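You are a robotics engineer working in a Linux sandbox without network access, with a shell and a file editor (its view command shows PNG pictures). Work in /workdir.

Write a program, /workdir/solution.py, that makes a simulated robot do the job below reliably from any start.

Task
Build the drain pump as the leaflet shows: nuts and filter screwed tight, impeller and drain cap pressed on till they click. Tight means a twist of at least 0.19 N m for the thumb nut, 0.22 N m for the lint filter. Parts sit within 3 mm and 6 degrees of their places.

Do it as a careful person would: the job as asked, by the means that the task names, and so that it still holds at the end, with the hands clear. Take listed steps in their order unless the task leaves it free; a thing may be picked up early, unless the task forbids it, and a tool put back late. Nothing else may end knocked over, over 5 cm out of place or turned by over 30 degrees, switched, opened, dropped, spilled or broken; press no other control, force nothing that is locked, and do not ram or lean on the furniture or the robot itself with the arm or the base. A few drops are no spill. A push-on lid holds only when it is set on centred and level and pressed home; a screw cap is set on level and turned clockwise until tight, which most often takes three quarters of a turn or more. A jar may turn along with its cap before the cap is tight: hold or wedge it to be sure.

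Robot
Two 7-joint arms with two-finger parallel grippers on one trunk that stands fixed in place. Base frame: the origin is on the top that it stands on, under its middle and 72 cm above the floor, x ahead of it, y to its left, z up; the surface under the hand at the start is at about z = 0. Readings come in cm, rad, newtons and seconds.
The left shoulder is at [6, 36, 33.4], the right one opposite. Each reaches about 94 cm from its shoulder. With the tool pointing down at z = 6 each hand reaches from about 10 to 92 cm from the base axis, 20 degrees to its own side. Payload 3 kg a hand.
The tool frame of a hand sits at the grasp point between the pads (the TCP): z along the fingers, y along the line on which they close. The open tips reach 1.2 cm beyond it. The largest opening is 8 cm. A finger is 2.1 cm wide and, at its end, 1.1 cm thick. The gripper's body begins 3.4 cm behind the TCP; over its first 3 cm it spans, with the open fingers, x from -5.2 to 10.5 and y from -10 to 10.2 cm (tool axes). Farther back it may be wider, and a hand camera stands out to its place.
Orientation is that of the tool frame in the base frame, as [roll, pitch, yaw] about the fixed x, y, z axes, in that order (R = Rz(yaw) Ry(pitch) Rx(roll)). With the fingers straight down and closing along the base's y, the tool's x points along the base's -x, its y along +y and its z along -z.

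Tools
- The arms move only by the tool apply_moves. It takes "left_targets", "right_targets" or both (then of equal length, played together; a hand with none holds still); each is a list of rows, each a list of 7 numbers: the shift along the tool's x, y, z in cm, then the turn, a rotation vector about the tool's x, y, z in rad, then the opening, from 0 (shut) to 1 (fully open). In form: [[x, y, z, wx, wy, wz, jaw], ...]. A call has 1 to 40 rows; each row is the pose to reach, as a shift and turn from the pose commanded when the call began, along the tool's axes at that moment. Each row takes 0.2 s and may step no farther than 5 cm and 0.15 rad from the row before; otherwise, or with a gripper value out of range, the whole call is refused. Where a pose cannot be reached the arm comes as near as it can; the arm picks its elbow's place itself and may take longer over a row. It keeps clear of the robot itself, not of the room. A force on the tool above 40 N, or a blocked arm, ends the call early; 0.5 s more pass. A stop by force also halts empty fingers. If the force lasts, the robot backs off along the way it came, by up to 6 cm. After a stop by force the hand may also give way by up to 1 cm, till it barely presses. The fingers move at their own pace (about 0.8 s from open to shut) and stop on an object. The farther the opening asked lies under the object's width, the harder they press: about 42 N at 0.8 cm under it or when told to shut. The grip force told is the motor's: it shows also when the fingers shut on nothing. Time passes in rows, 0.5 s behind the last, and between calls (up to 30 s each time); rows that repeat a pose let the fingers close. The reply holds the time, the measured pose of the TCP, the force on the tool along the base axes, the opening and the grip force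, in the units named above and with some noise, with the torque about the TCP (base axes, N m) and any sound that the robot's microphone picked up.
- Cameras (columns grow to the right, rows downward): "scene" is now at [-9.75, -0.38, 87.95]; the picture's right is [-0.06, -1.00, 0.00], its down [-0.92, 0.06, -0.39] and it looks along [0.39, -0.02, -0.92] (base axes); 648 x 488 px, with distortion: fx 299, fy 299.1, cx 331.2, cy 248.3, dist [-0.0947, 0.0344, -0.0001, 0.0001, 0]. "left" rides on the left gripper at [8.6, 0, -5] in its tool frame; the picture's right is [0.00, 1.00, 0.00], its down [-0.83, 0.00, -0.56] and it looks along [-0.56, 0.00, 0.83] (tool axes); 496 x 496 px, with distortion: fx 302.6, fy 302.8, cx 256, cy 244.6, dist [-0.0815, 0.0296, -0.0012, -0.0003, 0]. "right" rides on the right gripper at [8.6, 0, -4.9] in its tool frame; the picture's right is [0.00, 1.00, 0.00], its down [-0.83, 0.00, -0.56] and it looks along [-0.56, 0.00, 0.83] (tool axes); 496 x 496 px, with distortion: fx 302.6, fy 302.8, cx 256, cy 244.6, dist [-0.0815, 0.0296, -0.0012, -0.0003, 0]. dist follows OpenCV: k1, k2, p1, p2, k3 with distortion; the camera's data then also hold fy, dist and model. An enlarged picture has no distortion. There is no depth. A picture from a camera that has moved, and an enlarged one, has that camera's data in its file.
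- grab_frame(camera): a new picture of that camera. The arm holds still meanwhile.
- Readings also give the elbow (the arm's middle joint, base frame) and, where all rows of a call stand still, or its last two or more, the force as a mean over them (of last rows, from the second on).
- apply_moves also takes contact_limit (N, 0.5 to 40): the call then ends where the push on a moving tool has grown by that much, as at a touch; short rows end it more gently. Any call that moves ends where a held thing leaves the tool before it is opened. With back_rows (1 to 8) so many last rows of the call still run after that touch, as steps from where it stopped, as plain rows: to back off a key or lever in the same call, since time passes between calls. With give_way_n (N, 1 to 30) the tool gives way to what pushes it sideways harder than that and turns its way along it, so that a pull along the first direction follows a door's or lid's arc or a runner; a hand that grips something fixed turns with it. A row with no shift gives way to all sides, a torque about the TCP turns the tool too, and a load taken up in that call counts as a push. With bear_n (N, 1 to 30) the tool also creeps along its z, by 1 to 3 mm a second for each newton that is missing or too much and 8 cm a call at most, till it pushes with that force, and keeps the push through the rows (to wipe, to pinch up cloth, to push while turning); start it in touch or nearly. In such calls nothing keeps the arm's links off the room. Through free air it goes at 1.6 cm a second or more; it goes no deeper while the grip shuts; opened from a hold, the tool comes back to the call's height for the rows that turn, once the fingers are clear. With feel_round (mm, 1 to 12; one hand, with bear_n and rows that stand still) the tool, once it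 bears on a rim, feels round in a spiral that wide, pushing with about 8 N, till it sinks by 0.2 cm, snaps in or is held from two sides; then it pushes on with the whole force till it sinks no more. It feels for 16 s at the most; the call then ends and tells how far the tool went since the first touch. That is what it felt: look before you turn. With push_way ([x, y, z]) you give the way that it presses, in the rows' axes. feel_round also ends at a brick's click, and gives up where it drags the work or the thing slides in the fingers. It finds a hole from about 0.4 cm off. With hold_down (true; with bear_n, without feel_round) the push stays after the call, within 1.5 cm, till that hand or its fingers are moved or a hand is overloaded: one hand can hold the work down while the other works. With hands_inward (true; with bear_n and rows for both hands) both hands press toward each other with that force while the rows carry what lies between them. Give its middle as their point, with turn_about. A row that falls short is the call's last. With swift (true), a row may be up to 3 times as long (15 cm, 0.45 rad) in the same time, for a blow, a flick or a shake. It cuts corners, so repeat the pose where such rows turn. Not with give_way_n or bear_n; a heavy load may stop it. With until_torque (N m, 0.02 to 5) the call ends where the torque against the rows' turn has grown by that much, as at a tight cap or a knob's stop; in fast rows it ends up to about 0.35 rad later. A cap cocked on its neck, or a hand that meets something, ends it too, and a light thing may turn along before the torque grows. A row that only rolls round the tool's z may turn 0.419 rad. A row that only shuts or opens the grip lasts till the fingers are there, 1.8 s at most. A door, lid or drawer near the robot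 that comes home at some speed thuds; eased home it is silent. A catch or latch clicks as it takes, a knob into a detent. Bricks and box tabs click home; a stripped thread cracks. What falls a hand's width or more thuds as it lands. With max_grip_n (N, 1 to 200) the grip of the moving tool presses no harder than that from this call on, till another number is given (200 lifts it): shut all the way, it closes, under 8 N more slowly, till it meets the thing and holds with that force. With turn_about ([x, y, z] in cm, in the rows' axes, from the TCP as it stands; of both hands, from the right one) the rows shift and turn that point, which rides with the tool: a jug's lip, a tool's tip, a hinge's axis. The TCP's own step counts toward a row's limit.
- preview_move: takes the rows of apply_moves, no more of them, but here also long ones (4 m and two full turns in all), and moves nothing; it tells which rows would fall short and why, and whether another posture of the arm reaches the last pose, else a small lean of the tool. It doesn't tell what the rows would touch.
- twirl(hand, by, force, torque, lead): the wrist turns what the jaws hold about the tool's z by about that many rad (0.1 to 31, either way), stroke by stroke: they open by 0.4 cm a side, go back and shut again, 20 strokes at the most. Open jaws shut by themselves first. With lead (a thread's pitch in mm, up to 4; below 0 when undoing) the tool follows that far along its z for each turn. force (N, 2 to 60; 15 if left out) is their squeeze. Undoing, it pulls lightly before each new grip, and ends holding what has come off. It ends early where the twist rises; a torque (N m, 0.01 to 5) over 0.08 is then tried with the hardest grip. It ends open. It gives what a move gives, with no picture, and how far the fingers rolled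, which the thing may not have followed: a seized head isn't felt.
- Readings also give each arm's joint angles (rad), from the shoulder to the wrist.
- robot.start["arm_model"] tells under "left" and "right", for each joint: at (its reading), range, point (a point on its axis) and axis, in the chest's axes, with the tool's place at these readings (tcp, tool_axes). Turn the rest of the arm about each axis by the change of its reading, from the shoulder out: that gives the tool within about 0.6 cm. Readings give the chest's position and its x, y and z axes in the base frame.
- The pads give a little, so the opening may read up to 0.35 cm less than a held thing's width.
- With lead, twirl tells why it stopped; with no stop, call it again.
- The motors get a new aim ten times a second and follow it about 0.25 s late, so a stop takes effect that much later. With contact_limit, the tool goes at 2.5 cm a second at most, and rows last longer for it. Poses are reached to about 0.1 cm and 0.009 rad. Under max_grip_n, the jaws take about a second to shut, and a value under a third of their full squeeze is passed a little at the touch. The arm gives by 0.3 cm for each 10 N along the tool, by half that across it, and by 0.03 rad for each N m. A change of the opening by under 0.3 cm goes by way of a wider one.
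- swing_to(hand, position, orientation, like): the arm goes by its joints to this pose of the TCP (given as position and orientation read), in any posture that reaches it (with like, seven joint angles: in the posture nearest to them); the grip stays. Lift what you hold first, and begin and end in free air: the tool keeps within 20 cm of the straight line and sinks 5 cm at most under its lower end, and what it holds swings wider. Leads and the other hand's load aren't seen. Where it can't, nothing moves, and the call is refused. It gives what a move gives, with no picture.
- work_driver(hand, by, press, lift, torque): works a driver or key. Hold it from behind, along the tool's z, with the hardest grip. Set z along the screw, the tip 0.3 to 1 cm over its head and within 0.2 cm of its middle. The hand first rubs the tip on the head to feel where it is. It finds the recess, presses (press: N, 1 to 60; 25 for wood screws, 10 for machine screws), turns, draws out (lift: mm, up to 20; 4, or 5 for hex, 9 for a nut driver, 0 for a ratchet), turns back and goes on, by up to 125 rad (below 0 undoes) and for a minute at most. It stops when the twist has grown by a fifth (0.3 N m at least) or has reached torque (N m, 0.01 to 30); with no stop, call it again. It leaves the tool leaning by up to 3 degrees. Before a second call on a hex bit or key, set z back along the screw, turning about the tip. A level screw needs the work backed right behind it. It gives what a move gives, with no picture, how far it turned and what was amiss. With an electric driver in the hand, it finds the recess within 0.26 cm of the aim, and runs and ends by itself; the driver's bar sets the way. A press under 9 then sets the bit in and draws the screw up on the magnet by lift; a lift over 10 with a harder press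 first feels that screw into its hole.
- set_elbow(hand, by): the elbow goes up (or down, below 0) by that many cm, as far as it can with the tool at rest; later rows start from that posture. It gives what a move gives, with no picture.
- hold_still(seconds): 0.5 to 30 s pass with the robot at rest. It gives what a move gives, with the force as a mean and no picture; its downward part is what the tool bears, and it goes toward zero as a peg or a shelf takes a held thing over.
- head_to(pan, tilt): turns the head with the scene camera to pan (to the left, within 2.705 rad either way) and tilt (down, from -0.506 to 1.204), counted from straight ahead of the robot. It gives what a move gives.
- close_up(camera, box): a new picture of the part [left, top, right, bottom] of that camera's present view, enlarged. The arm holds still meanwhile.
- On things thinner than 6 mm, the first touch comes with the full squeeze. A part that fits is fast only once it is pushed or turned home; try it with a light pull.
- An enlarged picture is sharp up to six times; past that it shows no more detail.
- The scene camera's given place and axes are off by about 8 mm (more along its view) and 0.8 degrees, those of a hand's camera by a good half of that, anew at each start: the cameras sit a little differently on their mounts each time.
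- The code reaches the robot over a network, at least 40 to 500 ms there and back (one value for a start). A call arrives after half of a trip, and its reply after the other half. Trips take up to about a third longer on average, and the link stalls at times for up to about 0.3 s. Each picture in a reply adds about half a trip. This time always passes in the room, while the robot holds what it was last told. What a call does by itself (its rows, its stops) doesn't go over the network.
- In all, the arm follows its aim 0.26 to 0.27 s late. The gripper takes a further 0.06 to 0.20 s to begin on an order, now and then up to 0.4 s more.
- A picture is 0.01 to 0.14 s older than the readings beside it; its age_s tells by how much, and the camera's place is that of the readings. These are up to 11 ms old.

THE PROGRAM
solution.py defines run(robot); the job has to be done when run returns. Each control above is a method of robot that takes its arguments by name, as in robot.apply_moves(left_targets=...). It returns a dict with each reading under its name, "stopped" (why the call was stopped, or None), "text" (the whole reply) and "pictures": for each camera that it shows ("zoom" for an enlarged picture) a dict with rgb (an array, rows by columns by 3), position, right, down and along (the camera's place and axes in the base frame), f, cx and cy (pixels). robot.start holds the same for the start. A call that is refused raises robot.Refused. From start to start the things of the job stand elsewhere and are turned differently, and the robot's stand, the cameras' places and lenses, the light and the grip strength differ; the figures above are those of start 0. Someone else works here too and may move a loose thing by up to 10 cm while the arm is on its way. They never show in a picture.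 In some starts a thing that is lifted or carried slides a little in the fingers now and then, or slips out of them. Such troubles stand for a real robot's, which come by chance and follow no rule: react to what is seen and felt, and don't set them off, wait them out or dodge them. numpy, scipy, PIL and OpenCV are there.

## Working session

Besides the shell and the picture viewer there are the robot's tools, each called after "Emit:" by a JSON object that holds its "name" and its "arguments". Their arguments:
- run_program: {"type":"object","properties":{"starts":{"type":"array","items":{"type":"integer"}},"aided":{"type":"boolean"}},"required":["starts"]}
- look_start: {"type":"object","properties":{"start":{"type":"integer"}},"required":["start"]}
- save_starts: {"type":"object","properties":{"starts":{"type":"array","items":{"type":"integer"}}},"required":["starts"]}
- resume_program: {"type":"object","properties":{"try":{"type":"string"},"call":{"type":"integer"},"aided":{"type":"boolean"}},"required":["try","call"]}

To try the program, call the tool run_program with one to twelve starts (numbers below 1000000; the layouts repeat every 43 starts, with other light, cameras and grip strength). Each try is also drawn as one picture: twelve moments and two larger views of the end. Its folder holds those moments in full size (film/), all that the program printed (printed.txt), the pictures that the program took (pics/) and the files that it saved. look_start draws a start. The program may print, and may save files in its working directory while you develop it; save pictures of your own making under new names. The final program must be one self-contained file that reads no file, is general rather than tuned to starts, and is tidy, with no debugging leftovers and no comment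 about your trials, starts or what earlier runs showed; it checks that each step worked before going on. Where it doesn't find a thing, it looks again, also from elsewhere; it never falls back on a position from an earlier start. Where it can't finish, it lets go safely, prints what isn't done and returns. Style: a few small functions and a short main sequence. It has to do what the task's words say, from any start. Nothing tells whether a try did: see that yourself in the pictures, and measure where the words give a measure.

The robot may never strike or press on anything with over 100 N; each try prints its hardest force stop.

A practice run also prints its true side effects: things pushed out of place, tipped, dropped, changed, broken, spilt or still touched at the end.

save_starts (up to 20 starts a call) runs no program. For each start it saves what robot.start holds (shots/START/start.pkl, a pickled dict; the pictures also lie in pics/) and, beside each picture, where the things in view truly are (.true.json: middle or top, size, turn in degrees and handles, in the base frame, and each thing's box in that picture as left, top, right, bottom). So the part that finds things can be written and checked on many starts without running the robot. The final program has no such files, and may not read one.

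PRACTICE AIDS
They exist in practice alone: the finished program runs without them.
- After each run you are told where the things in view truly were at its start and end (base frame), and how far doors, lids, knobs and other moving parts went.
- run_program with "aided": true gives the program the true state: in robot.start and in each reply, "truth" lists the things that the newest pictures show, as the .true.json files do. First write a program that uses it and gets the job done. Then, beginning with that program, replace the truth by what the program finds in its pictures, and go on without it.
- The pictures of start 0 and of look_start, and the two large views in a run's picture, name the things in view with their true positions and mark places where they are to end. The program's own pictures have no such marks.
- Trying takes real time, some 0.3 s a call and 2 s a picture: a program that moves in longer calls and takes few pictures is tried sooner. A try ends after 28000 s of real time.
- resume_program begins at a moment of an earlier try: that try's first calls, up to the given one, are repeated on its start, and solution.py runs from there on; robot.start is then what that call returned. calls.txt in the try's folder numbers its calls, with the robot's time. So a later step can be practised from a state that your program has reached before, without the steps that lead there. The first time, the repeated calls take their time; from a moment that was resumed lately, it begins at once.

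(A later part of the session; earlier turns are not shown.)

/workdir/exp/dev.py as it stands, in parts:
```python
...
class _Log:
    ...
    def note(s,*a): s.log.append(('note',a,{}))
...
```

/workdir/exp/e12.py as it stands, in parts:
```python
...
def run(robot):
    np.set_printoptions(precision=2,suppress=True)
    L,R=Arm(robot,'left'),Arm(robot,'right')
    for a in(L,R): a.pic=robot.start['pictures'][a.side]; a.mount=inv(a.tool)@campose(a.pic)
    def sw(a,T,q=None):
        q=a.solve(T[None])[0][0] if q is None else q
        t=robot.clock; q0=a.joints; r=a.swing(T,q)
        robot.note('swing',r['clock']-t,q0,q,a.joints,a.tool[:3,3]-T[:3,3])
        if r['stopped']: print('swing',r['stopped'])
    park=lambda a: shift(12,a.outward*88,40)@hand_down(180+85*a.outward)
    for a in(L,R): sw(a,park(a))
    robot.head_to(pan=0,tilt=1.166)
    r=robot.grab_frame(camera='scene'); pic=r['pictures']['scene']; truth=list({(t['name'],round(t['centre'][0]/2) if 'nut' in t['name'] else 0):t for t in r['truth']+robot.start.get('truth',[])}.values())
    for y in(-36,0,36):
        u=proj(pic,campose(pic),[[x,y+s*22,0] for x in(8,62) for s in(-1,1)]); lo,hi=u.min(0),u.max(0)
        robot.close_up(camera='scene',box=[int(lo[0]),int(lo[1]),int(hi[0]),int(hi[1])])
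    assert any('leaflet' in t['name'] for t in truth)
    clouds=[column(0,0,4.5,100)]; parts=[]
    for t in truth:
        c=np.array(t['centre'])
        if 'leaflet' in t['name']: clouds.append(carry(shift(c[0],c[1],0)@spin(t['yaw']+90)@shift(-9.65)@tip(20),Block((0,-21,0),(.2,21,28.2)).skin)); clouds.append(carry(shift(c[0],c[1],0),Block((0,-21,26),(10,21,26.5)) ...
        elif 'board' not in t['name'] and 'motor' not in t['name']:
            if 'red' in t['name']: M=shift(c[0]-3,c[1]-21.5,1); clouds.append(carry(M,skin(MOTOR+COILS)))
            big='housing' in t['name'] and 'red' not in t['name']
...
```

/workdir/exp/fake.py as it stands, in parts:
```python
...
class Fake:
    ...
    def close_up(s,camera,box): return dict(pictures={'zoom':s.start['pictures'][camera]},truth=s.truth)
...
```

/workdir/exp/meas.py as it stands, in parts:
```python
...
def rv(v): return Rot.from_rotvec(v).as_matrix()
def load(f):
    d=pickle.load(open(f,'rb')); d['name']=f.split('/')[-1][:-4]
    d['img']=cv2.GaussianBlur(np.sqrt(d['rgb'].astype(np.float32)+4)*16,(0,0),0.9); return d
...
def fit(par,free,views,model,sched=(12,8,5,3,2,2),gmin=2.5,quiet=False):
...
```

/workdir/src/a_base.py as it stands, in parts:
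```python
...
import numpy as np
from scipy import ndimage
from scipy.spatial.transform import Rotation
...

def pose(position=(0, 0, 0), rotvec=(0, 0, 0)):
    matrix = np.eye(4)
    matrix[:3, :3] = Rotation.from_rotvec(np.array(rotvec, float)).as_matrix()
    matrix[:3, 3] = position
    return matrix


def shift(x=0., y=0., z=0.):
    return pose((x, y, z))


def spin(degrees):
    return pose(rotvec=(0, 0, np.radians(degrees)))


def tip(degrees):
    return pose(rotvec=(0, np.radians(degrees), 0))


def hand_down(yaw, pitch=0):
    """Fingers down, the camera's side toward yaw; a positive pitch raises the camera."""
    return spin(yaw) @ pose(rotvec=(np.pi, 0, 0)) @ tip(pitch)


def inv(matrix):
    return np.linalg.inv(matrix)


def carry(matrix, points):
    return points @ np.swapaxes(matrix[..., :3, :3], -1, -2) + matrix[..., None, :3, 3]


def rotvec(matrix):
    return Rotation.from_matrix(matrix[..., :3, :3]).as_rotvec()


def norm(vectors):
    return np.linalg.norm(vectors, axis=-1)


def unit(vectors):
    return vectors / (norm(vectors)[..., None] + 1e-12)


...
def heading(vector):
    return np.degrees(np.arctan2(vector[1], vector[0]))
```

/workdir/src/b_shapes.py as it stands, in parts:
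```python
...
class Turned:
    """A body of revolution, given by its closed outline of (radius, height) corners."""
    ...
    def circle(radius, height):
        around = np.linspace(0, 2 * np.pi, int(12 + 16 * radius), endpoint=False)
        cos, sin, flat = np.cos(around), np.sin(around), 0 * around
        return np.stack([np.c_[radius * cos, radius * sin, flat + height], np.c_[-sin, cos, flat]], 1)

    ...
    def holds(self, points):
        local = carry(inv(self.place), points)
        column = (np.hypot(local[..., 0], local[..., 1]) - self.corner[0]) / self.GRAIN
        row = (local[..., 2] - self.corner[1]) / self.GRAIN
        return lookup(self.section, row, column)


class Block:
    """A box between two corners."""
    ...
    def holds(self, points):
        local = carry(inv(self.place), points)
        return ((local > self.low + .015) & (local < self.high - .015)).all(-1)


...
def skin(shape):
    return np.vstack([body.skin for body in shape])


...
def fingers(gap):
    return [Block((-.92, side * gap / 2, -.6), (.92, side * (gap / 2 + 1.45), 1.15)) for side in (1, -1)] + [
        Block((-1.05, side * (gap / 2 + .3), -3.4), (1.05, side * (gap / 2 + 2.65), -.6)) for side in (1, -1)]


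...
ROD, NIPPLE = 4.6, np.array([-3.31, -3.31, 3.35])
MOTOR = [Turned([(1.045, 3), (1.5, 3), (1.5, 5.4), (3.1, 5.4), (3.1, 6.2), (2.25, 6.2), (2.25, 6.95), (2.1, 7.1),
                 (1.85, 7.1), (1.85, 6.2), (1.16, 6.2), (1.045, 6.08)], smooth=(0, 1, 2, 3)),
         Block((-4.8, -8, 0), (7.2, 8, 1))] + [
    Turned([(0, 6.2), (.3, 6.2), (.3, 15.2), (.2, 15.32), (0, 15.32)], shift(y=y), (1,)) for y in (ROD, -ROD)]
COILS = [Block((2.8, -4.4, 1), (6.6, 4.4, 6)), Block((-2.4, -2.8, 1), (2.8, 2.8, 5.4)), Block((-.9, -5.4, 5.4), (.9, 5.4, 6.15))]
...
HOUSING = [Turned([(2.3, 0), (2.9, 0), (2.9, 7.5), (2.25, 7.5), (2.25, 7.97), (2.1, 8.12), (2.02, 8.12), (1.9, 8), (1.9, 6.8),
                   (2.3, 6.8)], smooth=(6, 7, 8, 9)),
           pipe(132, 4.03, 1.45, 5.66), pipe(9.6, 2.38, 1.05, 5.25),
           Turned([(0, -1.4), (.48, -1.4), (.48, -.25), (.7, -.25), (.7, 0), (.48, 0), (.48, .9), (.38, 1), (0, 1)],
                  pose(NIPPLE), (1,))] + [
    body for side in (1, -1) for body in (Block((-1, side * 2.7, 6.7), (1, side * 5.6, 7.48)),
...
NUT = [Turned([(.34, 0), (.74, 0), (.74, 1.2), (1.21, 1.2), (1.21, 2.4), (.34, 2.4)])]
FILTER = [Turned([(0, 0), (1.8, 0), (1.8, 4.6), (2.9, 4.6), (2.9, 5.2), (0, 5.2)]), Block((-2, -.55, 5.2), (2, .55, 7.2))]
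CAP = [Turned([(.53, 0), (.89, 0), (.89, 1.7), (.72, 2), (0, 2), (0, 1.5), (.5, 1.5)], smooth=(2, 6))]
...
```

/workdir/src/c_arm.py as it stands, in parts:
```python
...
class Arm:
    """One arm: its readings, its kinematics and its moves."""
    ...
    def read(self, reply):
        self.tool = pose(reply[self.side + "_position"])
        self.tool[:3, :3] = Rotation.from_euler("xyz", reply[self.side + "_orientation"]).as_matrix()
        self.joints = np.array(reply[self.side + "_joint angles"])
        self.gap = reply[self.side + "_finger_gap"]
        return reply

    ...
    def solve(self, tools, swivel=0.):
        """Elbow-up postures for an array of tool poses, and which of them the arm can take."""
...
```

View /workdir/pics/a.png

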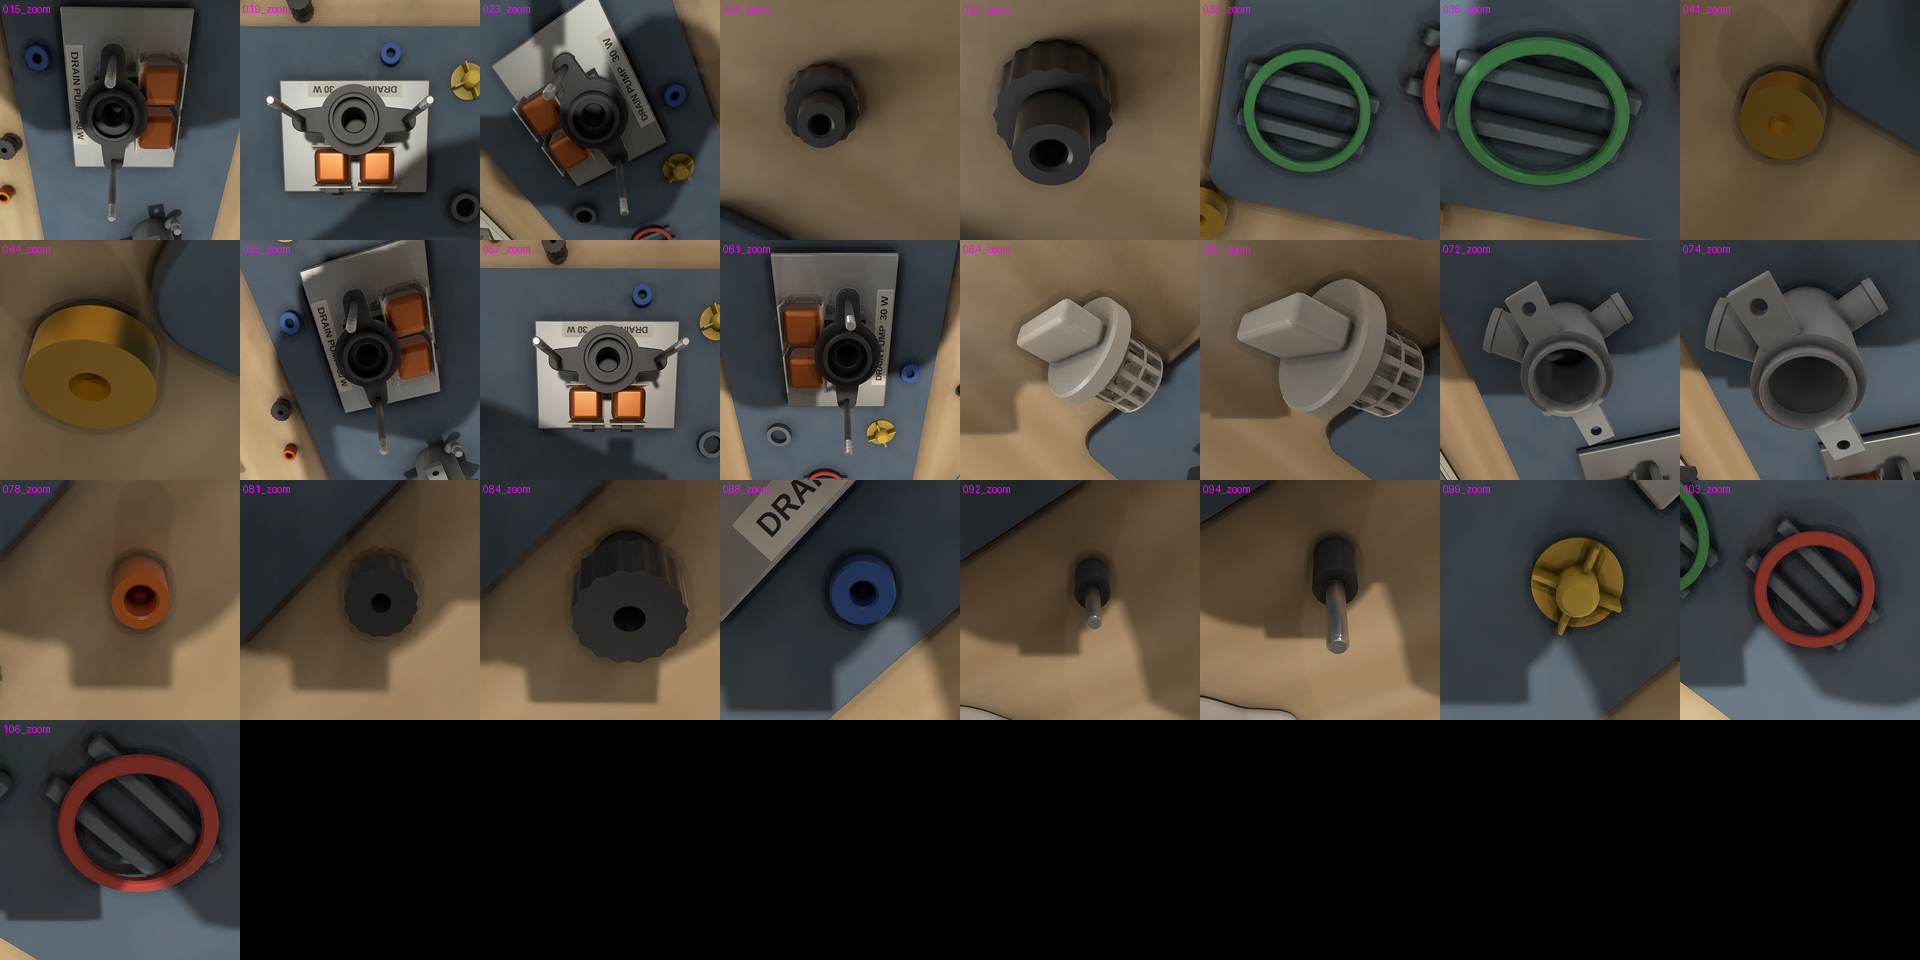

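```bash
cd /workdir
cat > src/e_sight.py <<'E'

# ---------------------------------------------------------------- seeing

class Camera:
    """A camera, with the error of its mount as far as that is known."""

    def __init__(self, robot, name, arm=None):
        self.robot, self.name, self.arm, self.error = robot, name, arm, np.eye(4)
        self.lens = robot.start["pictures"][name]
        self.mount = inv(arm.tool) @ picture_pose(self.lens) if arm else picture_pose(self.lens)

    def look(self, point, radius):
        """An enlarged picture of what lies within the radius of a point."""
        lens, size = self.lens, np.array(self.lens["rgb"].shape[1::-1])
        local = carry(inv(self.arm.tool @ self.mount if self.arm else self.mount), np.array([point]))[0]
        ray = local[:2] / local[2]
        middle = ray * (1 + lens["dist"][0] * min(ray @ ray, 1)) * lens["f"] + (lens["cx"], lens["cy"])
        half = size / 2 * np.clip(2 * radius * lens["f"] / local[2] / size.min(), 1 / 6, 1)
        middle = np.clip(middle, half, size - half)
        reply = self.robot.close_up(camera=self.name, box=np.r_[middle - half, middle + half].astype(int).tolist())
        return View(reply["pictures"]["zoom"], self)


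def picture_pose(picture):
    return pose(picture["position"], rotvec(np.column_stack([picture[key] for key in ("right", "down", "along")])))


class View:
    """A picture, the place it was taken from, and the fingers that show in it."""

    def __init__(self, picture, camera):
        self.camera, self.told = camera, picture_pose(picture)
        self.f, self.middle = picture["f"], np.array([picture["cx"], picture["cy"]])
        self.rgb = cv2.GaussianBlur(picture["rgb"].astype(np.float32), (0, 0), 1.)
        self.tone = 16 * np.sqrt(self.rgb + 4)
        self.size = np.array(self.rgb.shape[1::-1])
        self.hand = [(fingers(camera.arm.gap), camera.arm.tool)] if camera.arm else []

    @property
    def place(self):
        return self.told @ self.camera.error

    def pixels(self, points):
        local = carry(inv(self.place), points)
        return local[..., :2] / local[..., 2:] * self.f + self.middle

    def ground(self, pixels, height):
        """Where the rays through some pixels meet a level plane."""
        rays = np.insert((pixels - self.middle) / self.f, 2, 1, axis=-1) @ self.place[:3, :3].T
        return self.place[:3, 3] + rays * (height - self.place[2, 3]) / rays[..., 2:]

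    def outline(self, shape, place, others=()):
        """The edges of a shape that show: their points in its frame, their pixels and their normals."""
        eye = self.place[:3, 3]
        edges = np.vstack([body.edges(carry(inv(place), eye[None])[0]) for body in shape])
        points, pixels = carry(place, edges[:, 0]), self.pixels(carry(place, edges[:, 0]))
        rays = points[:, None] + unit(eye - points)[:, None] * np.geomspace(.05, 12, 48)[:, None]
        shown = ((pixels > 3) & (pixels < self.size - 4)).all(1)
        for bodies, frame in [(shape, place), *others, *self.hand]:
            for body in bodies:
                shown[shown] = ~body.holds(carry(inv(frame), rays[shown])).any(1)
        along = unit(self.pixels(carry(place, edges[:, 0] + .01 * edges[:, 1])) - pixels)
        return edges[shown, 0], pixels[shown], along[shown, ::-1] * (1, -1)

    def steps(self, pixels, normals, reach):
        """How far along each normal the nearest good edge lies, and how strong it is."""
        ticks = np.arange(-np.ceil(reach) - 1, np.ceil(reach) + 1.1, .5)
        spots = pixels[:, None] + normals[:, None] * ticks[:, None]
        profile = sum(cv2.remap(self.tone, (spots + side * normals[:, None, ::-1] * (1, -1)).astype(np.float32), None,
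                                cv2.INTER_LINEAR, borderMode=cv2.BORDER_REPLICATE) for side in (-2, 0, 2)) / 3
        slope = norm(profile[:, 2:] - profile[:, :-2])
        left, here, right = slope[:, :-2], slope[:, 1:-1], slope[:, 2:]
        merit = ((here > left) & (here >= right)) * np.minimum(here, 12) * np.exp(-(ticks[2:-2] / reach) ** 2)
        best = np.arange(len(pixels)), merit.argmax(1)
        offset = ticks[2:-2][best[1]] + (left - right)[best] / np.minimum(4 * (left + right - 2 * here)[best], -1e-6)
        return np.clip(offset, -reach - 1, reach + 1), np.where(merit[best] > 0, here[best], 0)

    def grain(self, scale, low, high):
        """The edge direction in a window, as its doubled angle, at a scale of so many cells a pixel."""
        frame = np.array([[scale, 0, -low[0] * scale], [0, scale, -low[1] * scale]])
        window = cv2.warpAffine(cv2.GaussianBlur(self.tone, (0, 0), .4 / scale), frame,
                                tuple(((high - low) * scale).astype(int)), borderMode=cv2.BORDER_REPLICATE)
        slope = cv2.Sobel(window, -1, 1, 0, scale=.25) + 1j * cv2.Sobel(window, -1, 0, 1, scale=.25)
        doubled = (slope ** 2).sum(2) / ((abs(slope) ** 2).sum(2) + 30)
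        return cv2.GaussianBlur(np.dstack([doubled.real, doubled.imag]).astype(np.float32), (0, 0), .8)


def match(view, shape, places, reach, others=()):
    """Slides the shape in each of some places over the picture; gives the places where it fits best first."""
    middle = skin(shape).mean(0)
    radius = norm(skin(shape) - middle).max()
    centres = carry(np.array(places), middle[None])[:, 0]
    per_cm = view.f / carry(inv(view.place), centres)[:, 2].mean()
    scale, spots = min(1, (9 + 20 / radius) / per_cm), view.pixels(centres)
    half, slide = int(1.3 * radius * per_cm * scale), int(reach * per_cm * scale) + 1
    low = spots.min(0) - (half + slide + 1) / scale
    grain = view.grain(scale, low, spots.max(0) + (half + slide + 3) / scale)
    found = []
    for place, centre, spot in zip(places, centres, spots):
        _, pixels, normals = view.outline(shape, place, others)
        cell = np.round((spot - low) * scale).astype(int)
        cells = np.clip(np.round((pixels - low) * scale).astype(int) - cell + half, 0, 2 * half)
        pattern = np.zeros((2 * half + 1, 2 * half + 1, 2), np.float32)
        pattern[cells[:, 1], cells[:, 0]] = np.c_[normals[:, 0] ** 2 - normals[:, 1] ** 2, 2 * normals.prod(1)]
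        x, y = cell - half - slide
        window = grain[y:y + 2 * (half + slide) + 1, x:x + 2 * (half + slide) + 1]
        _, score, _, best = cv2.minMaxLoc(cv2.matchTemplate(window, pattern, cv2.TM_CCORR))
        moved = view.ground(spot + (np.array(best) - slide) / scale, centre[2]) - centre
        found.append((score / (norm(pattern).sum() + 20), pose(moved) @ place))
    return [place for _, place in sorted(found, key=lambda entry: -entry[0])]


def refine(views, shape, place, play, others=(), camera=None, reach=.25):
    """Fits the shape's edges to the pictures; gives its place and the share of its edges that were seen.

    play: how far it may be off along and about the base axes.  With a camera, its mount is fitted too.
    """
    play = np.r_[play, [.5, .5, .8, .012, .012, .012] if camera else []] + 1e-9
    start, error, middle = place, camera and camera.error, carry(place, skin(shape).mean(0)[None])[0]

    def apply(change):
        if camera:
            camera.error = error @ pose(change[6:9], change[9:])
        return pose(middle + change[:3], change[3:6]) @ pose(-middle) @ start

    def misses(change, seen):
        trial = apply(change)
        return np.concatenate([((view.pixels(carry(trial, points)) - pixels) * normals).sum(1) / span
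                               for view, points, pixels, normals, span in seen])

    change = np.zeros(len(play))
    for within in reach * np.array([1, .7, .5, .35, .25, .2]):
        place, seen, strength = apply(change), [], []
        for view in views:
            points, pixels, normals = view.outline(shape, place, others)
            if len(points) < 12:
                return start, 0.
            span = max(1.5, within * view.f / norm(view.place[:3, 3] - middle))
            offsets, strong = view.steps(pixels, normals, span)
            seen.append((view, points, pixels + normals * offsets[:, None], normals, span))
            strength.append(np.clip((strong - 1) / 4, 0, 1))
        miss, strength = misses(change, seen), np.concatenate(strength)
        slope = np.array([misses(change + 1e-4 * step, seen) - miss for step in np.eye(len(play))]).T * 1e4
        step = 0 * change
        for _ in range(6):
            weight = strength / (1 + (4 * (miss + slope @ step)) ** 2)
            normal = slope.T @ (slope * weight[:, None]) + np.diag(play ** -2)
            step = -np.linalg.solve(normal, slope.T @ (weight * miss) + change / play ** 2)
        change = change + step
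    return apply(change), (strength / (1 + (2 * (miss + slope @ step)) ** 4)).mean()

E
cat > exp/ds.py <<'E'
"""dev helpers: load logged runs as Views"""
import pickle,glob,sys,time,json
from PIL import Image
G={}
exec(compile(''.join(open(f).read() for f in sorted(glob.glob('/workdir/src/[a-y]_*.py'))),'src','exec'),globals())
np.set_printoptions(precision=2,suppress=True,linewidth=170)
def load_run(d):
    L=pickle.load(open(d+'/log.pkl','rb')); files=sorted(glob.glob(d+'/pics/*.png')); k=3
    for n in L[0][2].get('pictures',{}): L[0][2]['pictures'][n]['rgb']=np.array(Image.open(f'{d}/pics/000_{n}.png').convert('RGB'))
    files=[f for f in files if '/000_' not in f]; k=0
    for n,a,r in L[1:]:
        for name,p in r.get('pictures',{}).items(): p['rgb']=np.array(Image.open(files[k]).convert('RGB')); p['file']=files[k].split('/')[-1]; k+=1
    return L
class Stub: pass
def views(d):
    L=load_run(d); rb=Stub(); rb.start=L[0][2]; arms={s:Arm(rb,s) for s in('left','right')}
    cams={s:Camera(rb,s,arms[s]) for s in arms}; cams['scene']=Camera(rb,'scene'); out=[]; note=None
    for n,a,r in L[1:]:
        if n=='note': note=a if a[0]=='snap' else note
        elif 'clock' in r: [x.read(r) for x in arms.values()]
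        if n=='close_up':
            v=View(r['pictures']['zoom'],cams[a['camera']]); v.name=note[1] if note and a['camera']!='scene' else 'scene'; v.truth=r.get('truth',[]); v.file=r['pictures']['zoom']['file']; v.raw=r['pictures']['zoom']['rgb']; out.append(v)
    return cams,out
def draw(items,out='/workdir/pics/m.png',cols=4,size=440):
    ims=[]
    for v,things,label in items:
        k=size/v.rgb.shape[1]; im=cv2.resize((255*(v.rgb/255.)**.7).astype(np.uint8),None,fx=k,fy=k,interpolation=cv2.INTER_AREA if k<1 else cv2.INTER_CUBIC)[:size]
        im=np.vstack([im,np.zeros((size-len(im),size,3),np.uint8)])
        for t in things:
            for u in (v.outline(*t)[1]+.5)*k-.5: cv2.circle(im,tuple(np.round(u*16).astype(int).tolist()),14,(0,255,0),-1,cv2.LINE_AA,4)
        cv2.putText(im,label,(3,14),0,.45,(255,0,255)); ims.append(im)
    while len(ims)%cols: ims.append(ims[0]*0)
    cv2.imwrite(out,np.vstack([np.hstack(ims[i:i+cols]) for i in range(0,len(ims),cols)])[...,::-1])
def calib(cams,V,M0,pr=True):
    Ms={}
    for s in('left','right'):
        W=[v for v in V if v.name=='motor' and v.camera.name==s]
        if not W: continue
        t=time.time(); Ms[s],sc=calibrate(W,M0)
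        if pr: print(s,Ms[s][:3,3],round(heading(Ms[s][:3,0]),2),'score',round(sc,2),cams[s].error[:3,3],np.degrees(rotvec(cams[s].error)),round(time.time()-t,1))
    return Ms
E
cat >> src/e_sight.py <<'E'

def calibrate(views, motor):
    """Finds the motor, and the error of the camera's mount, from pictures of it taken from several sides."""
    camera, others = views[0].camera, [(COILS, motor)]
    rough = [match(view, MOTOR, [motor @ spin(yaw) for yaw in range(-6, 7, 2)], 3, others)[0] for view in views]
    marks = np.array([[0, 0, 7], [0, ROD, 15], [0, -ROD, 15], [7, 8, 1], [7, -8, 1], [-5, 8, 1], [-5, -8, 1]])
    aims = [view.pixels(carry(refine([view], MOTOR, place, [1, 1, 1, .02, .02, .03], [(COILS, place)], reach=.5)[0], marks))
            for view, place in zip(views, rough)]

    def misses(x):
        camera.error = pose(x[3:6], x[6:])
        place = shift(*x[:2]) @ motor @ spin(x[2])
        return np.concatenate([(view.pixels(carry(place, marks)) - aim).ravel() for view, aim in zip(views, aims)] + [
            x[3:] / [.2, .2, .3, .005, .005, .005]])

    best = optimize.least_squares(misses, np.zeros(9), loss="soft_l1").x
    misses(best)
    motor = shift(*best[:2]) @ motor @ spin(best[2])
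    return refine(views, MOTOR, motor, [.3, .3, .05, .002, .002, .02], [(COILS, motor)], camera, .3)

E
sed -i 's/from scipy import ndimage/from scipy import ndimage, optimize/' src/a_base.py
cat > /tmp/t2.py <<'E'
exec(open('exp/ds.py').read())
cams,V=views('runs/019_start62')
Ms=calib(cams,V,shift(31.2,12.8,1))
draw([(v,[(MOTOR,Ms[v.camera.name],[(COILS,Ms[v.camera.name])])],v.file) for v in V if v.name=='motor'],cols=3,size=496)
E
python3 /tmp/t2.py
```

```text
left [30.39 12.1   1.  ] 0.03 score 0.69 [0.58 0.07 1.4 ] [0.19 0.38 0.04] 3.7
right [30.54 12.06  1.03] -0.29 score 0.71 [-0.48  0.45  0.27] [ 0.   -0.29  0.14] 2.8
```

View /workdir/pics/m.png

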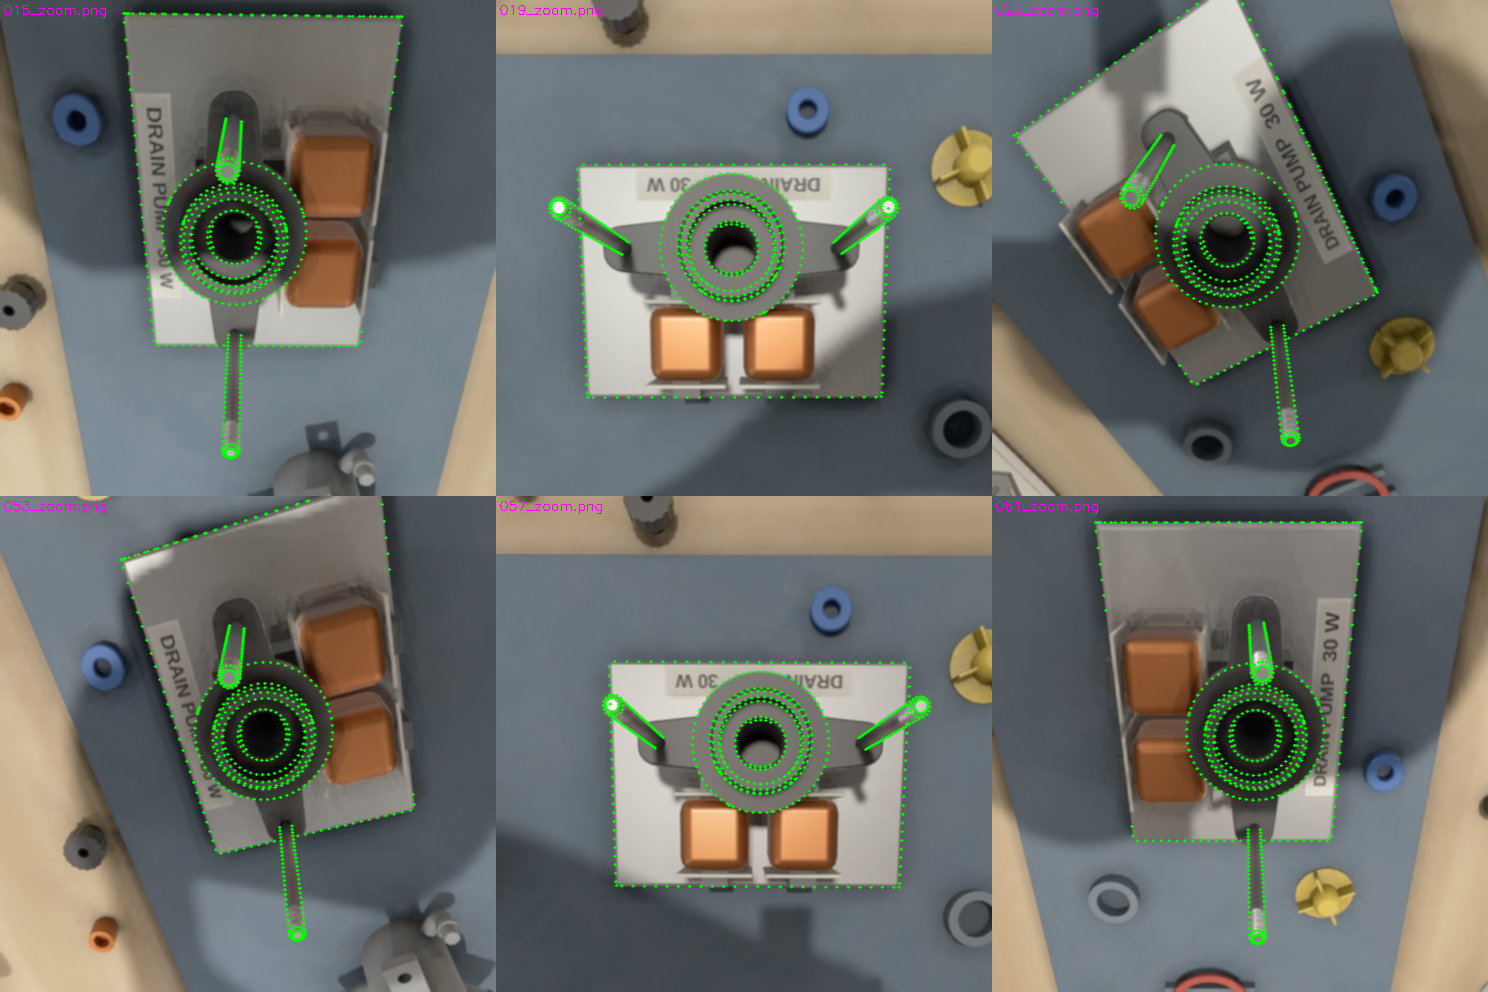

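```bash
cd /workdir; cat > /tmp/t3.py <<'E'
exec(open('exp/ds.py').read())
cams,V=views('runs/019_start62')
Ms=calib(cams,V,shift(31.2,12.8,1),False)
pickle.dump({k:c.error for k,c in cams.items()},open('/tmp/cal62.pkl','wb'))
W=[v for v in V if 'lint' in v.name]
def resting(shape,xy,floor,tilts,step,rolls=(0,)):
    pts=skin(shape); out=[]
    for t in tilts:
        for az in (range(0,360,step) if t%180 else [0]):
            for r in rolls:
                P=spin(az)@tip(t)@spin(r); q=carry(P,pts); out.append(pose([*(xy-q.mean(0)[:2]),floor-q[:,2].min()])@P)
    return out
t=time.time(); b=match(W[0],FILTER,resting(FILTER,np.array([39.3,-23.6]),0,[75],15,range(0,180,30)),2); print(time.time()-t)
P,sc=refine(W,FILTER,b[0],[.5,.5,.5,.2,.2,.2],reach=.5); print(P,sc)
pickle.dump(P,open('/tmp/fil62.pkl','wb'))
draw([(v,[(FILTER,P)],v.file) for v in W],cols=2,size=800)
E
python3 /tmp/t3.py
```

```text
3.926379442214966
[[  0.82   0.56   0.09  39.13]
 [ -0.11   0.31  -0.95 -19.86]
 [ -0.56   0.77   0.31   1.49]
 [  0.     0.     0.     1.  ]] 0.4223254120215281
```

View /workdir/pics/m.png

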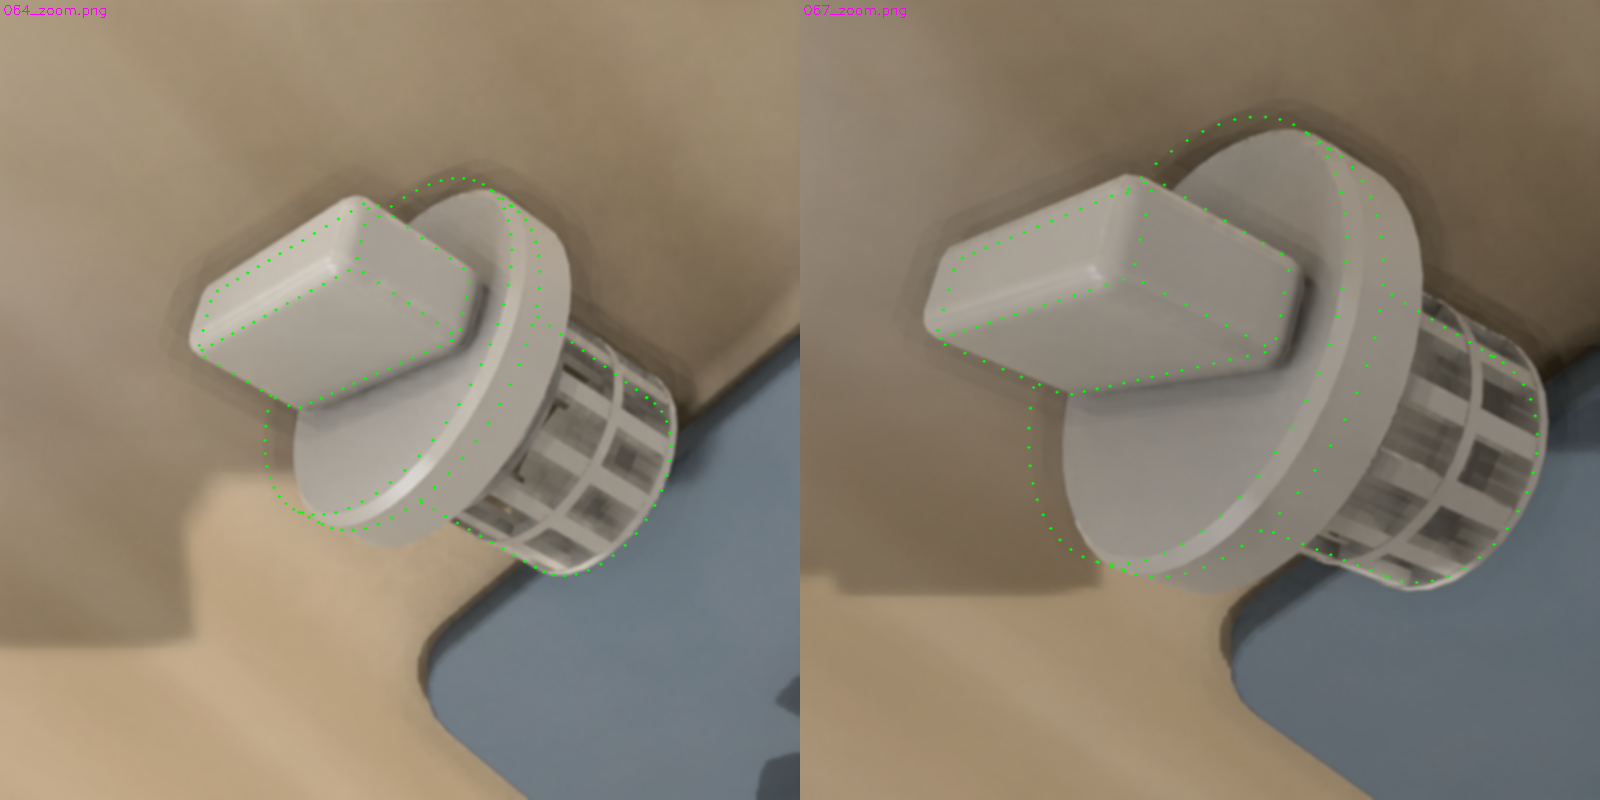

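```bash
cd /workdir; cat > /tmp/t4.py <<'E'
exec(open('exp/ds.py').read())
import meas
cams,V=views('runs/019_start62')
for k,e in pickle.load(open('/tmp/cal62.pkl','rb')).items(): cams[k].error=e
def asmeas(v):
    T=v.place; return dict(position=T[:3,3],right=T[:3,0],down=T[:3,1],along=T[:3,2],f=v.f,cx=v.middle[0],cy=v.middle[1],img=v.tone,rgb=v.raw,name=v.file,o='a')
W=[asmeas(v) for v in V if 'lint' in v.name]
P=pickle.load(open('/tmp/fil62.pkl','rb'))
u=meas.load('runs/006_start0/fil.pkl'); u['o']='b'; u['side']='R'; W.append(u)
P6=pickle.load(open('exp/p_motor.pkl','rb'))
def model(p,v):
    g=type('G',(),p); k=v['o']
    R=meas.rv([p[k+'rx'],p[k+'ry'],p[k+'rz']]); o=np.array([p[k+'x'],p[k+'y'],p[k+'z']])
    return [('rev',R,o,[(0,0),(g.rc,0),(g.rc,g.l0),(g.r,g.l0),(g.r,g.l1),(g.r2,g.l2),(0,g.l2)],(2,)),('box',R,o+R@[0,0,(g.l2+7.2)/2],[g.tw,g.tt,(7.2-g.l2)/2])]
p={'R'+str(i):P6['R'+str(i)] for i in range(6)}
p.update(rc=1.87,l0=3.8,r=2.9,l1=4.65,r2=2.75,l2=4.8,tw=2.1,tt=.6); p.update(zip(('ax','ay','az','arx','ary','arz'),[*P[:3,3],*rotvec(P)])); p.update(bx=19.1,by=-24,bz=1,brx=0,bry=0,brz=np.radians(-49))
po=['ax','ay','az','arx','ary','arz','bx','by','brz']
p=meas.fit(p,po,W,model,(16,12,10))
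p=meas.fit(p,po+'rc l0 l1 r2 l2 tw tt'.split(),W,model,(10,8,6,4,3,2,2))
meas.draw(p,W,model,'pics/m.png',size=620)
E
PYTHONPATH=exp python3 /tmp/t4.py
```

```text
Traceback (most recent call last):
  File "/tmp/t4.py", line 1, in <module>
    exec(open('exp/ds.py').read())
    ~~~~^^^^^^^^^^^^^^^^^^^^^^^^^^
  File "<string>", line 5, in <module>
  File "src", line 4, in <module>
ModuleNotFoundError: No module named 'cv2'
```

View /workdir/pics/m.png

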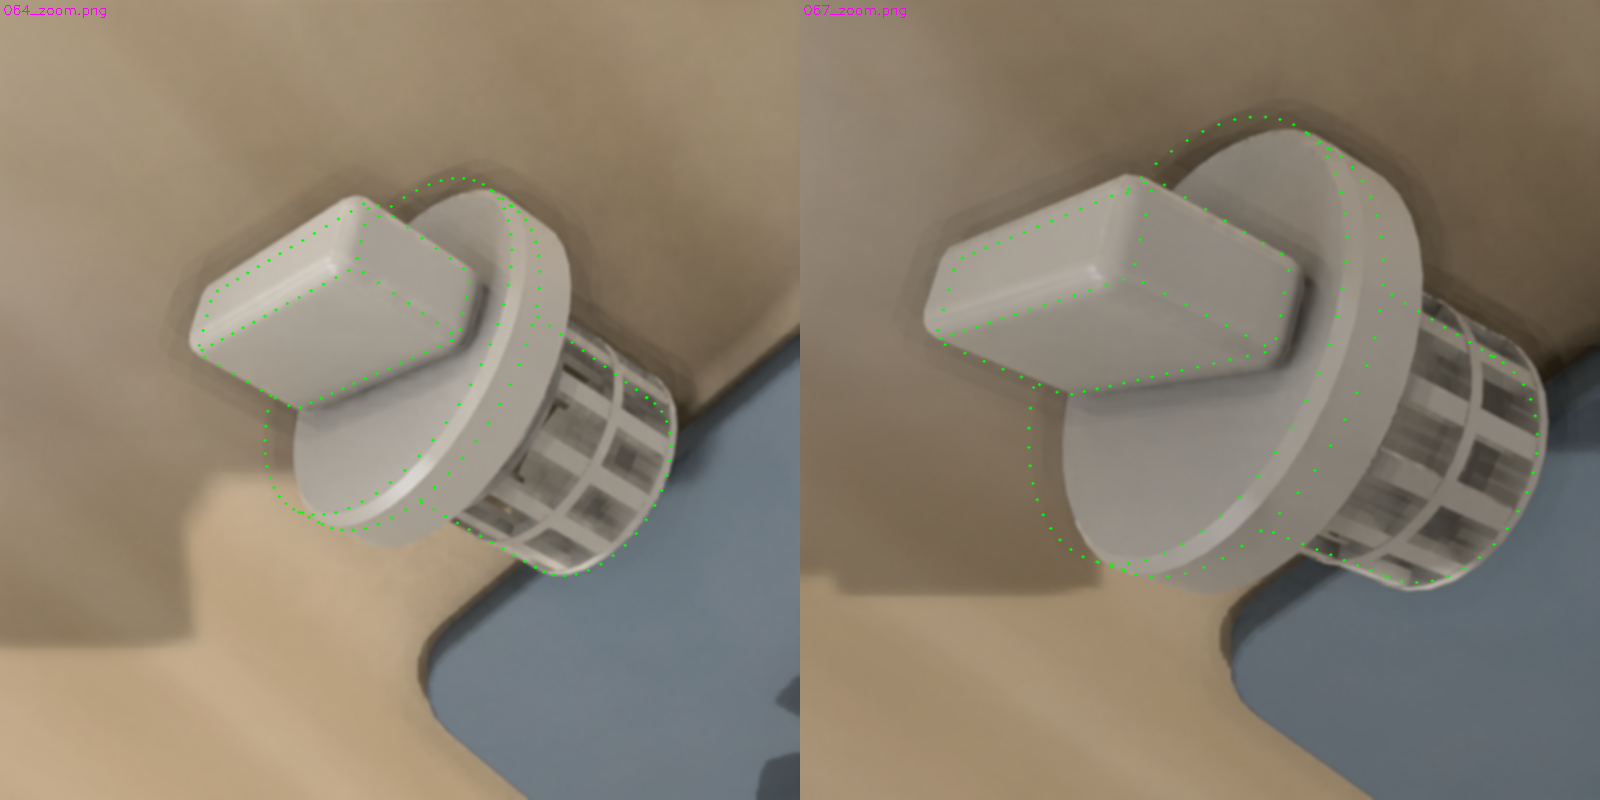

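```bash
cd /workdir; sed -i "s/^import pickle,glob,sys,time,json/import pickle,glob,sys,time,json; sys.path.insert(0,'\/workdir\/exp')/" exp/ds.py; python3 /tmp/t4.py && cp pics/m.png pics/b.png
```

```text
n 706 med 1.26 ax=38.969 ay=-19.995 az=1.680 arx=1.180 ary=0.509 arz=-0.501 bx=19.061 by=-24.095 brz=-0.857
n 621 med 0.39 ax=38.863 ay=-20.011 az=1.809 arx=1.196 ary=0.537 arz=-0.481 bx=19.045 by=-24.058 brz=-0.854 rc=1.824 l0=3.672 l1=4.586 r2=2.751 l2=4.739 tw=2.167 tt=0.568
```

View /workdir/pics/b.png

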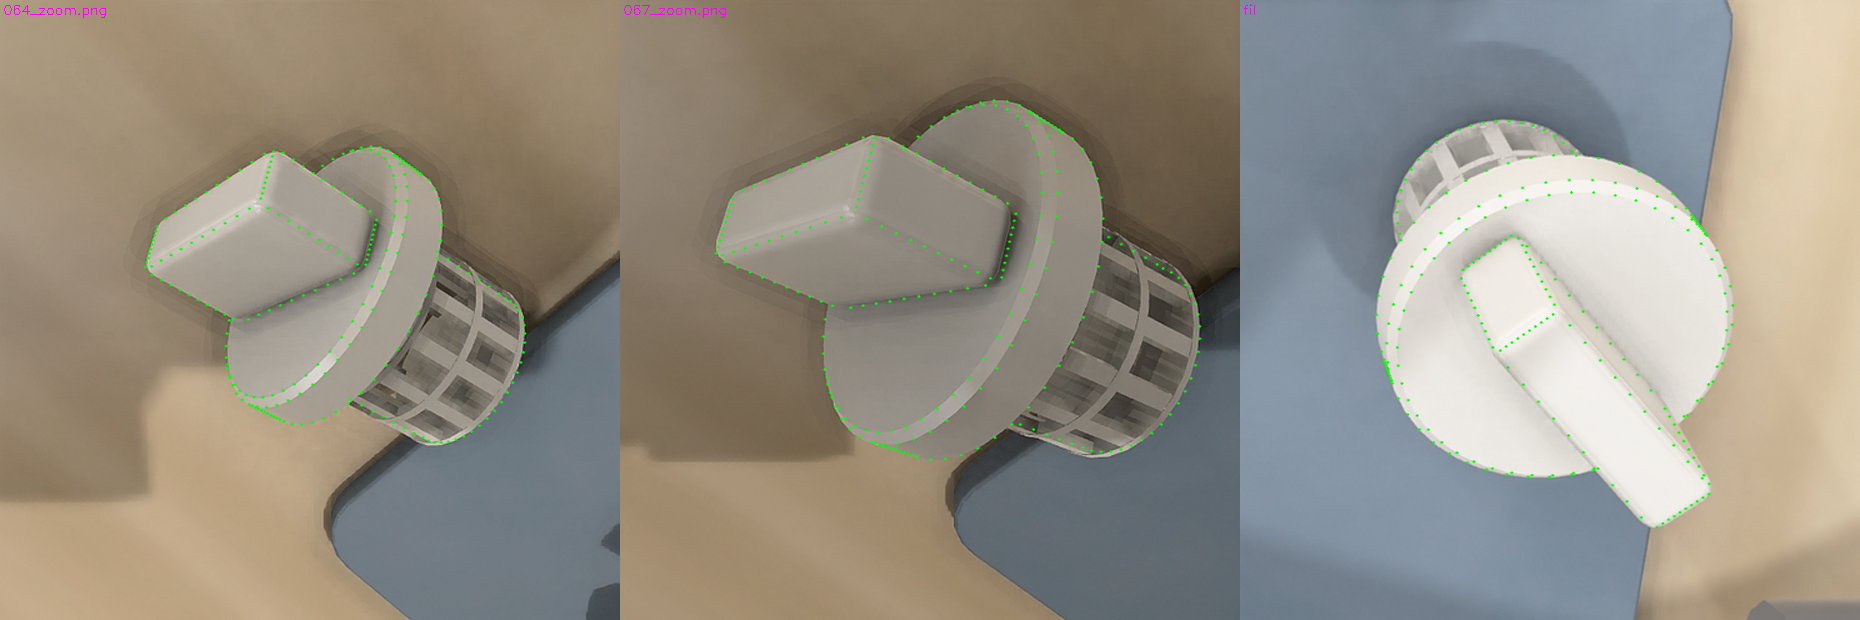

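```bash
cd /workdir; python3 - <<'E'
s=open('src/b_shapes.py').read()
s=s.replace("""FILTER = [Turned([(0, 0), (1.8, 0), (1.8, 4.6), (2.9, 4.6), (2.9, 5.2), (0, 5.2)]), Block((-2, -.55, 5.2), (2, .55, 7.2))]""",
"""FILTER = [Turned([(0, 0), (1.85, 0), (1.85, 3.69), (2.9, 3.69), (2.9, 4.6), (2.75, 4.75), (0, 4.75)]),
          Block((-2.17, -.57, 4.75), (2.17, .57, 7.17))]""")
open('src/b_shapes.py','w').write(s)
E
cat > /tmp/t5.py <<'E'
exec(open('exp/ds.py').read())
def sbox(q,c,h):
    d=np.abs(q-c)-h; return np.linalg.norm(np.maximum(d,0),axis=-1)+np.minimum(d.max(-1),0)
CAM=inv(shift(8.6,0,-5)@tip(-34))
def sdf(q,gap=None,m=1):
    q=q*[1,m,1]; qc=carry(CAM,q)
    L=[norm(q-[0,5.45,-7.95])-5.65,norm(q-[0,-5.4,-8.25])-5.25,sbox(q,[0,0,-8],[3.15,10.2,4.6]),sbox(q,[-4.1,0,-6.5],[1.1,1.6,2]),sbox(qc,[0,0,-1.25],[1.15,1.15,1.2]),sbox(q,[5.5,0,-8.6],[3,.6,1.2])]
    if gap: L+=[sbox(np.c_[q[:,0],abs(q[:,1]),q[:,2]],[0,gap/2+.72,.27],[1.0,.72,.88]),sbox(np.c_[q[:,0],abs(q[:,1]),q[:,2]],[0,gap/2+1.5,-2],[1.05,1.15,1.4])]
    return np.min(L,0)
rods=np.array([[0,s*4.6,z] for s in(1,-1) for z in np.arange(7.2,16.31,.1)])
res=[]
for pitch in range(-16,9,2):
  for px in(-.6,-.45,-.3,-.15,0,.15,.3,.45,.6):
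    for yaw in range(60,131,3):
        # the tips' plane meets the part's axis at pad x = px; find how low that point can go
        G=hand_down(yaw,pitch)@shift(-px,0,-1.15); z=12.5
        while z>7 and sdf(carry(inv(shift(z=z-.1)@G),rods)).min()>.3+.2: z-=.1
        res.append((round(z,1),pitch,px,yaw))
res.sort(); print(res[:25]); print([r for r in res if r[2]==0][:5]); print([r for r in res if r[2]==-.3][:8]); print([r for r in res if r[1]==0][:8])
# cap
pump=np.vstack([carry(shift(z=7.6),skin(HOUSING[:3]+HOUSING[4:])),carry(shift(z=15.5-3.69),skin(FILTER[:1])),carry(shift(z=16.5),Turned([(0,0),(2.25,0),(2.25,2.5),(0,2.5)]).skin)]+[carry(shift(0,y,15.1),skin(NUT)) for y in(4.6,-4.6)]+[rods])
for pitch in(30,35,40,45,50):
    print(pitch,[(az,round(min(sdf(carry(inv(shift(-3.31,-3.31,10.95+1.6+dz)@hand_down(az+180,pitch)),pump),2.3,m).min() for dz in(0,1,2,4,8) for m in(1,-1)),2)) for az in range(175,236,10)])
E
python3 /tmp/t5.py | sed 's/np.float64//g'
```

```text
[(10.1, -12, 0.45, 87), (10.1, -12, 0.45, 90), (10.1, -12, 0.45, 93), (10.1, -12, 0.6, 75), (10.1, -12, 0.6, 78), (10.1, -12, 0.6, 81), (10.1, -12, 0.6, 84), (10.1, -12, 0.6, 87), (10.1, -12, 0.6, 90), (10.1, -12, 0.6, 93), (10.1, -12, 0.6, 96), (10.1, -12, 0.6, 99), (10.1, -12, 0.6, 102), (10.2, -12, 0.45, 84), (10.2, -12, 0.45, 96), (10.2, -8, 0.6, 63), (10.3, -10, 0.3, 78), (10.3, -10, 0.3, 81), (10.3, -10, 0.3, 84), (10.3, -10, 0.3, 87), (10.3, -10, 0.3, 90), (10.3, -10, 0.3, 93), (10.3, -10, 0.3, 96), (10.3, -10, 0.3, 99), (10.3, -10, 0.3, 102)]
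[(10.3, -2, 0, 60), (10.3, 2, 0, 120), (10.5, -8, 0, 81), (10.5, -8, 0, 84), (10.5, -8, 0, 87)]
[(10.3, 0, -0.3, 60), (10.3, 4, -0.3, 120), (10.5, 6, -0.3, 120), (10.6, -6, -0.3, 84), (10.6, -6, -0.3, 87), (10.6, -6, -0.3, 90), (10.6, -6, -0.3, 93), (10.6, -6, -0.3, 96)]
[(10.3, 0, -0.3, 60), (10.3, 0, 0.3, 120), (10.5, 0, -0.15, 60), (10.5, 0, 0.15, 120), (10.7, 0, 0, 60), (10.7, 0, 0, 120), (10.8, 0, -0.3, 63), (10.8, 0, -0.3, 117)]
30 [(175, (-0.65)), (185, (-0.42)), (195, (-0.18)), (205, (-0.04)), (215, (-0.22)), (225, (-0.64)), (235, (-1.2))]
35 [(175, (-0.56)), (185, (-0.4)), (195, (-0.23)), (205, (-0.12)), (215, (-0.28)), (225, (-0.41)), (235, (-0.84))]
40 [(175, (-0.58)), (185, (-0.46)), (195, (-0.23)), (205, (-0.15)), (215, (-0.28)), (225, (-0.4)), (235, (-0.59))]
45 [(175, (-0.58)), (185, (-0.44)), (195, (-0.23)), (205, (-0.12)), (215, (-0.26)), (225, (-0.39)), (235, (-0.54))]
50 [(175, (-0.61)), (185, (-0.47)), (195, (-0.24)), (205, (-0.18)), (215, (-0.33)), (225, (-0.41)), (235, (-0.47))]
```

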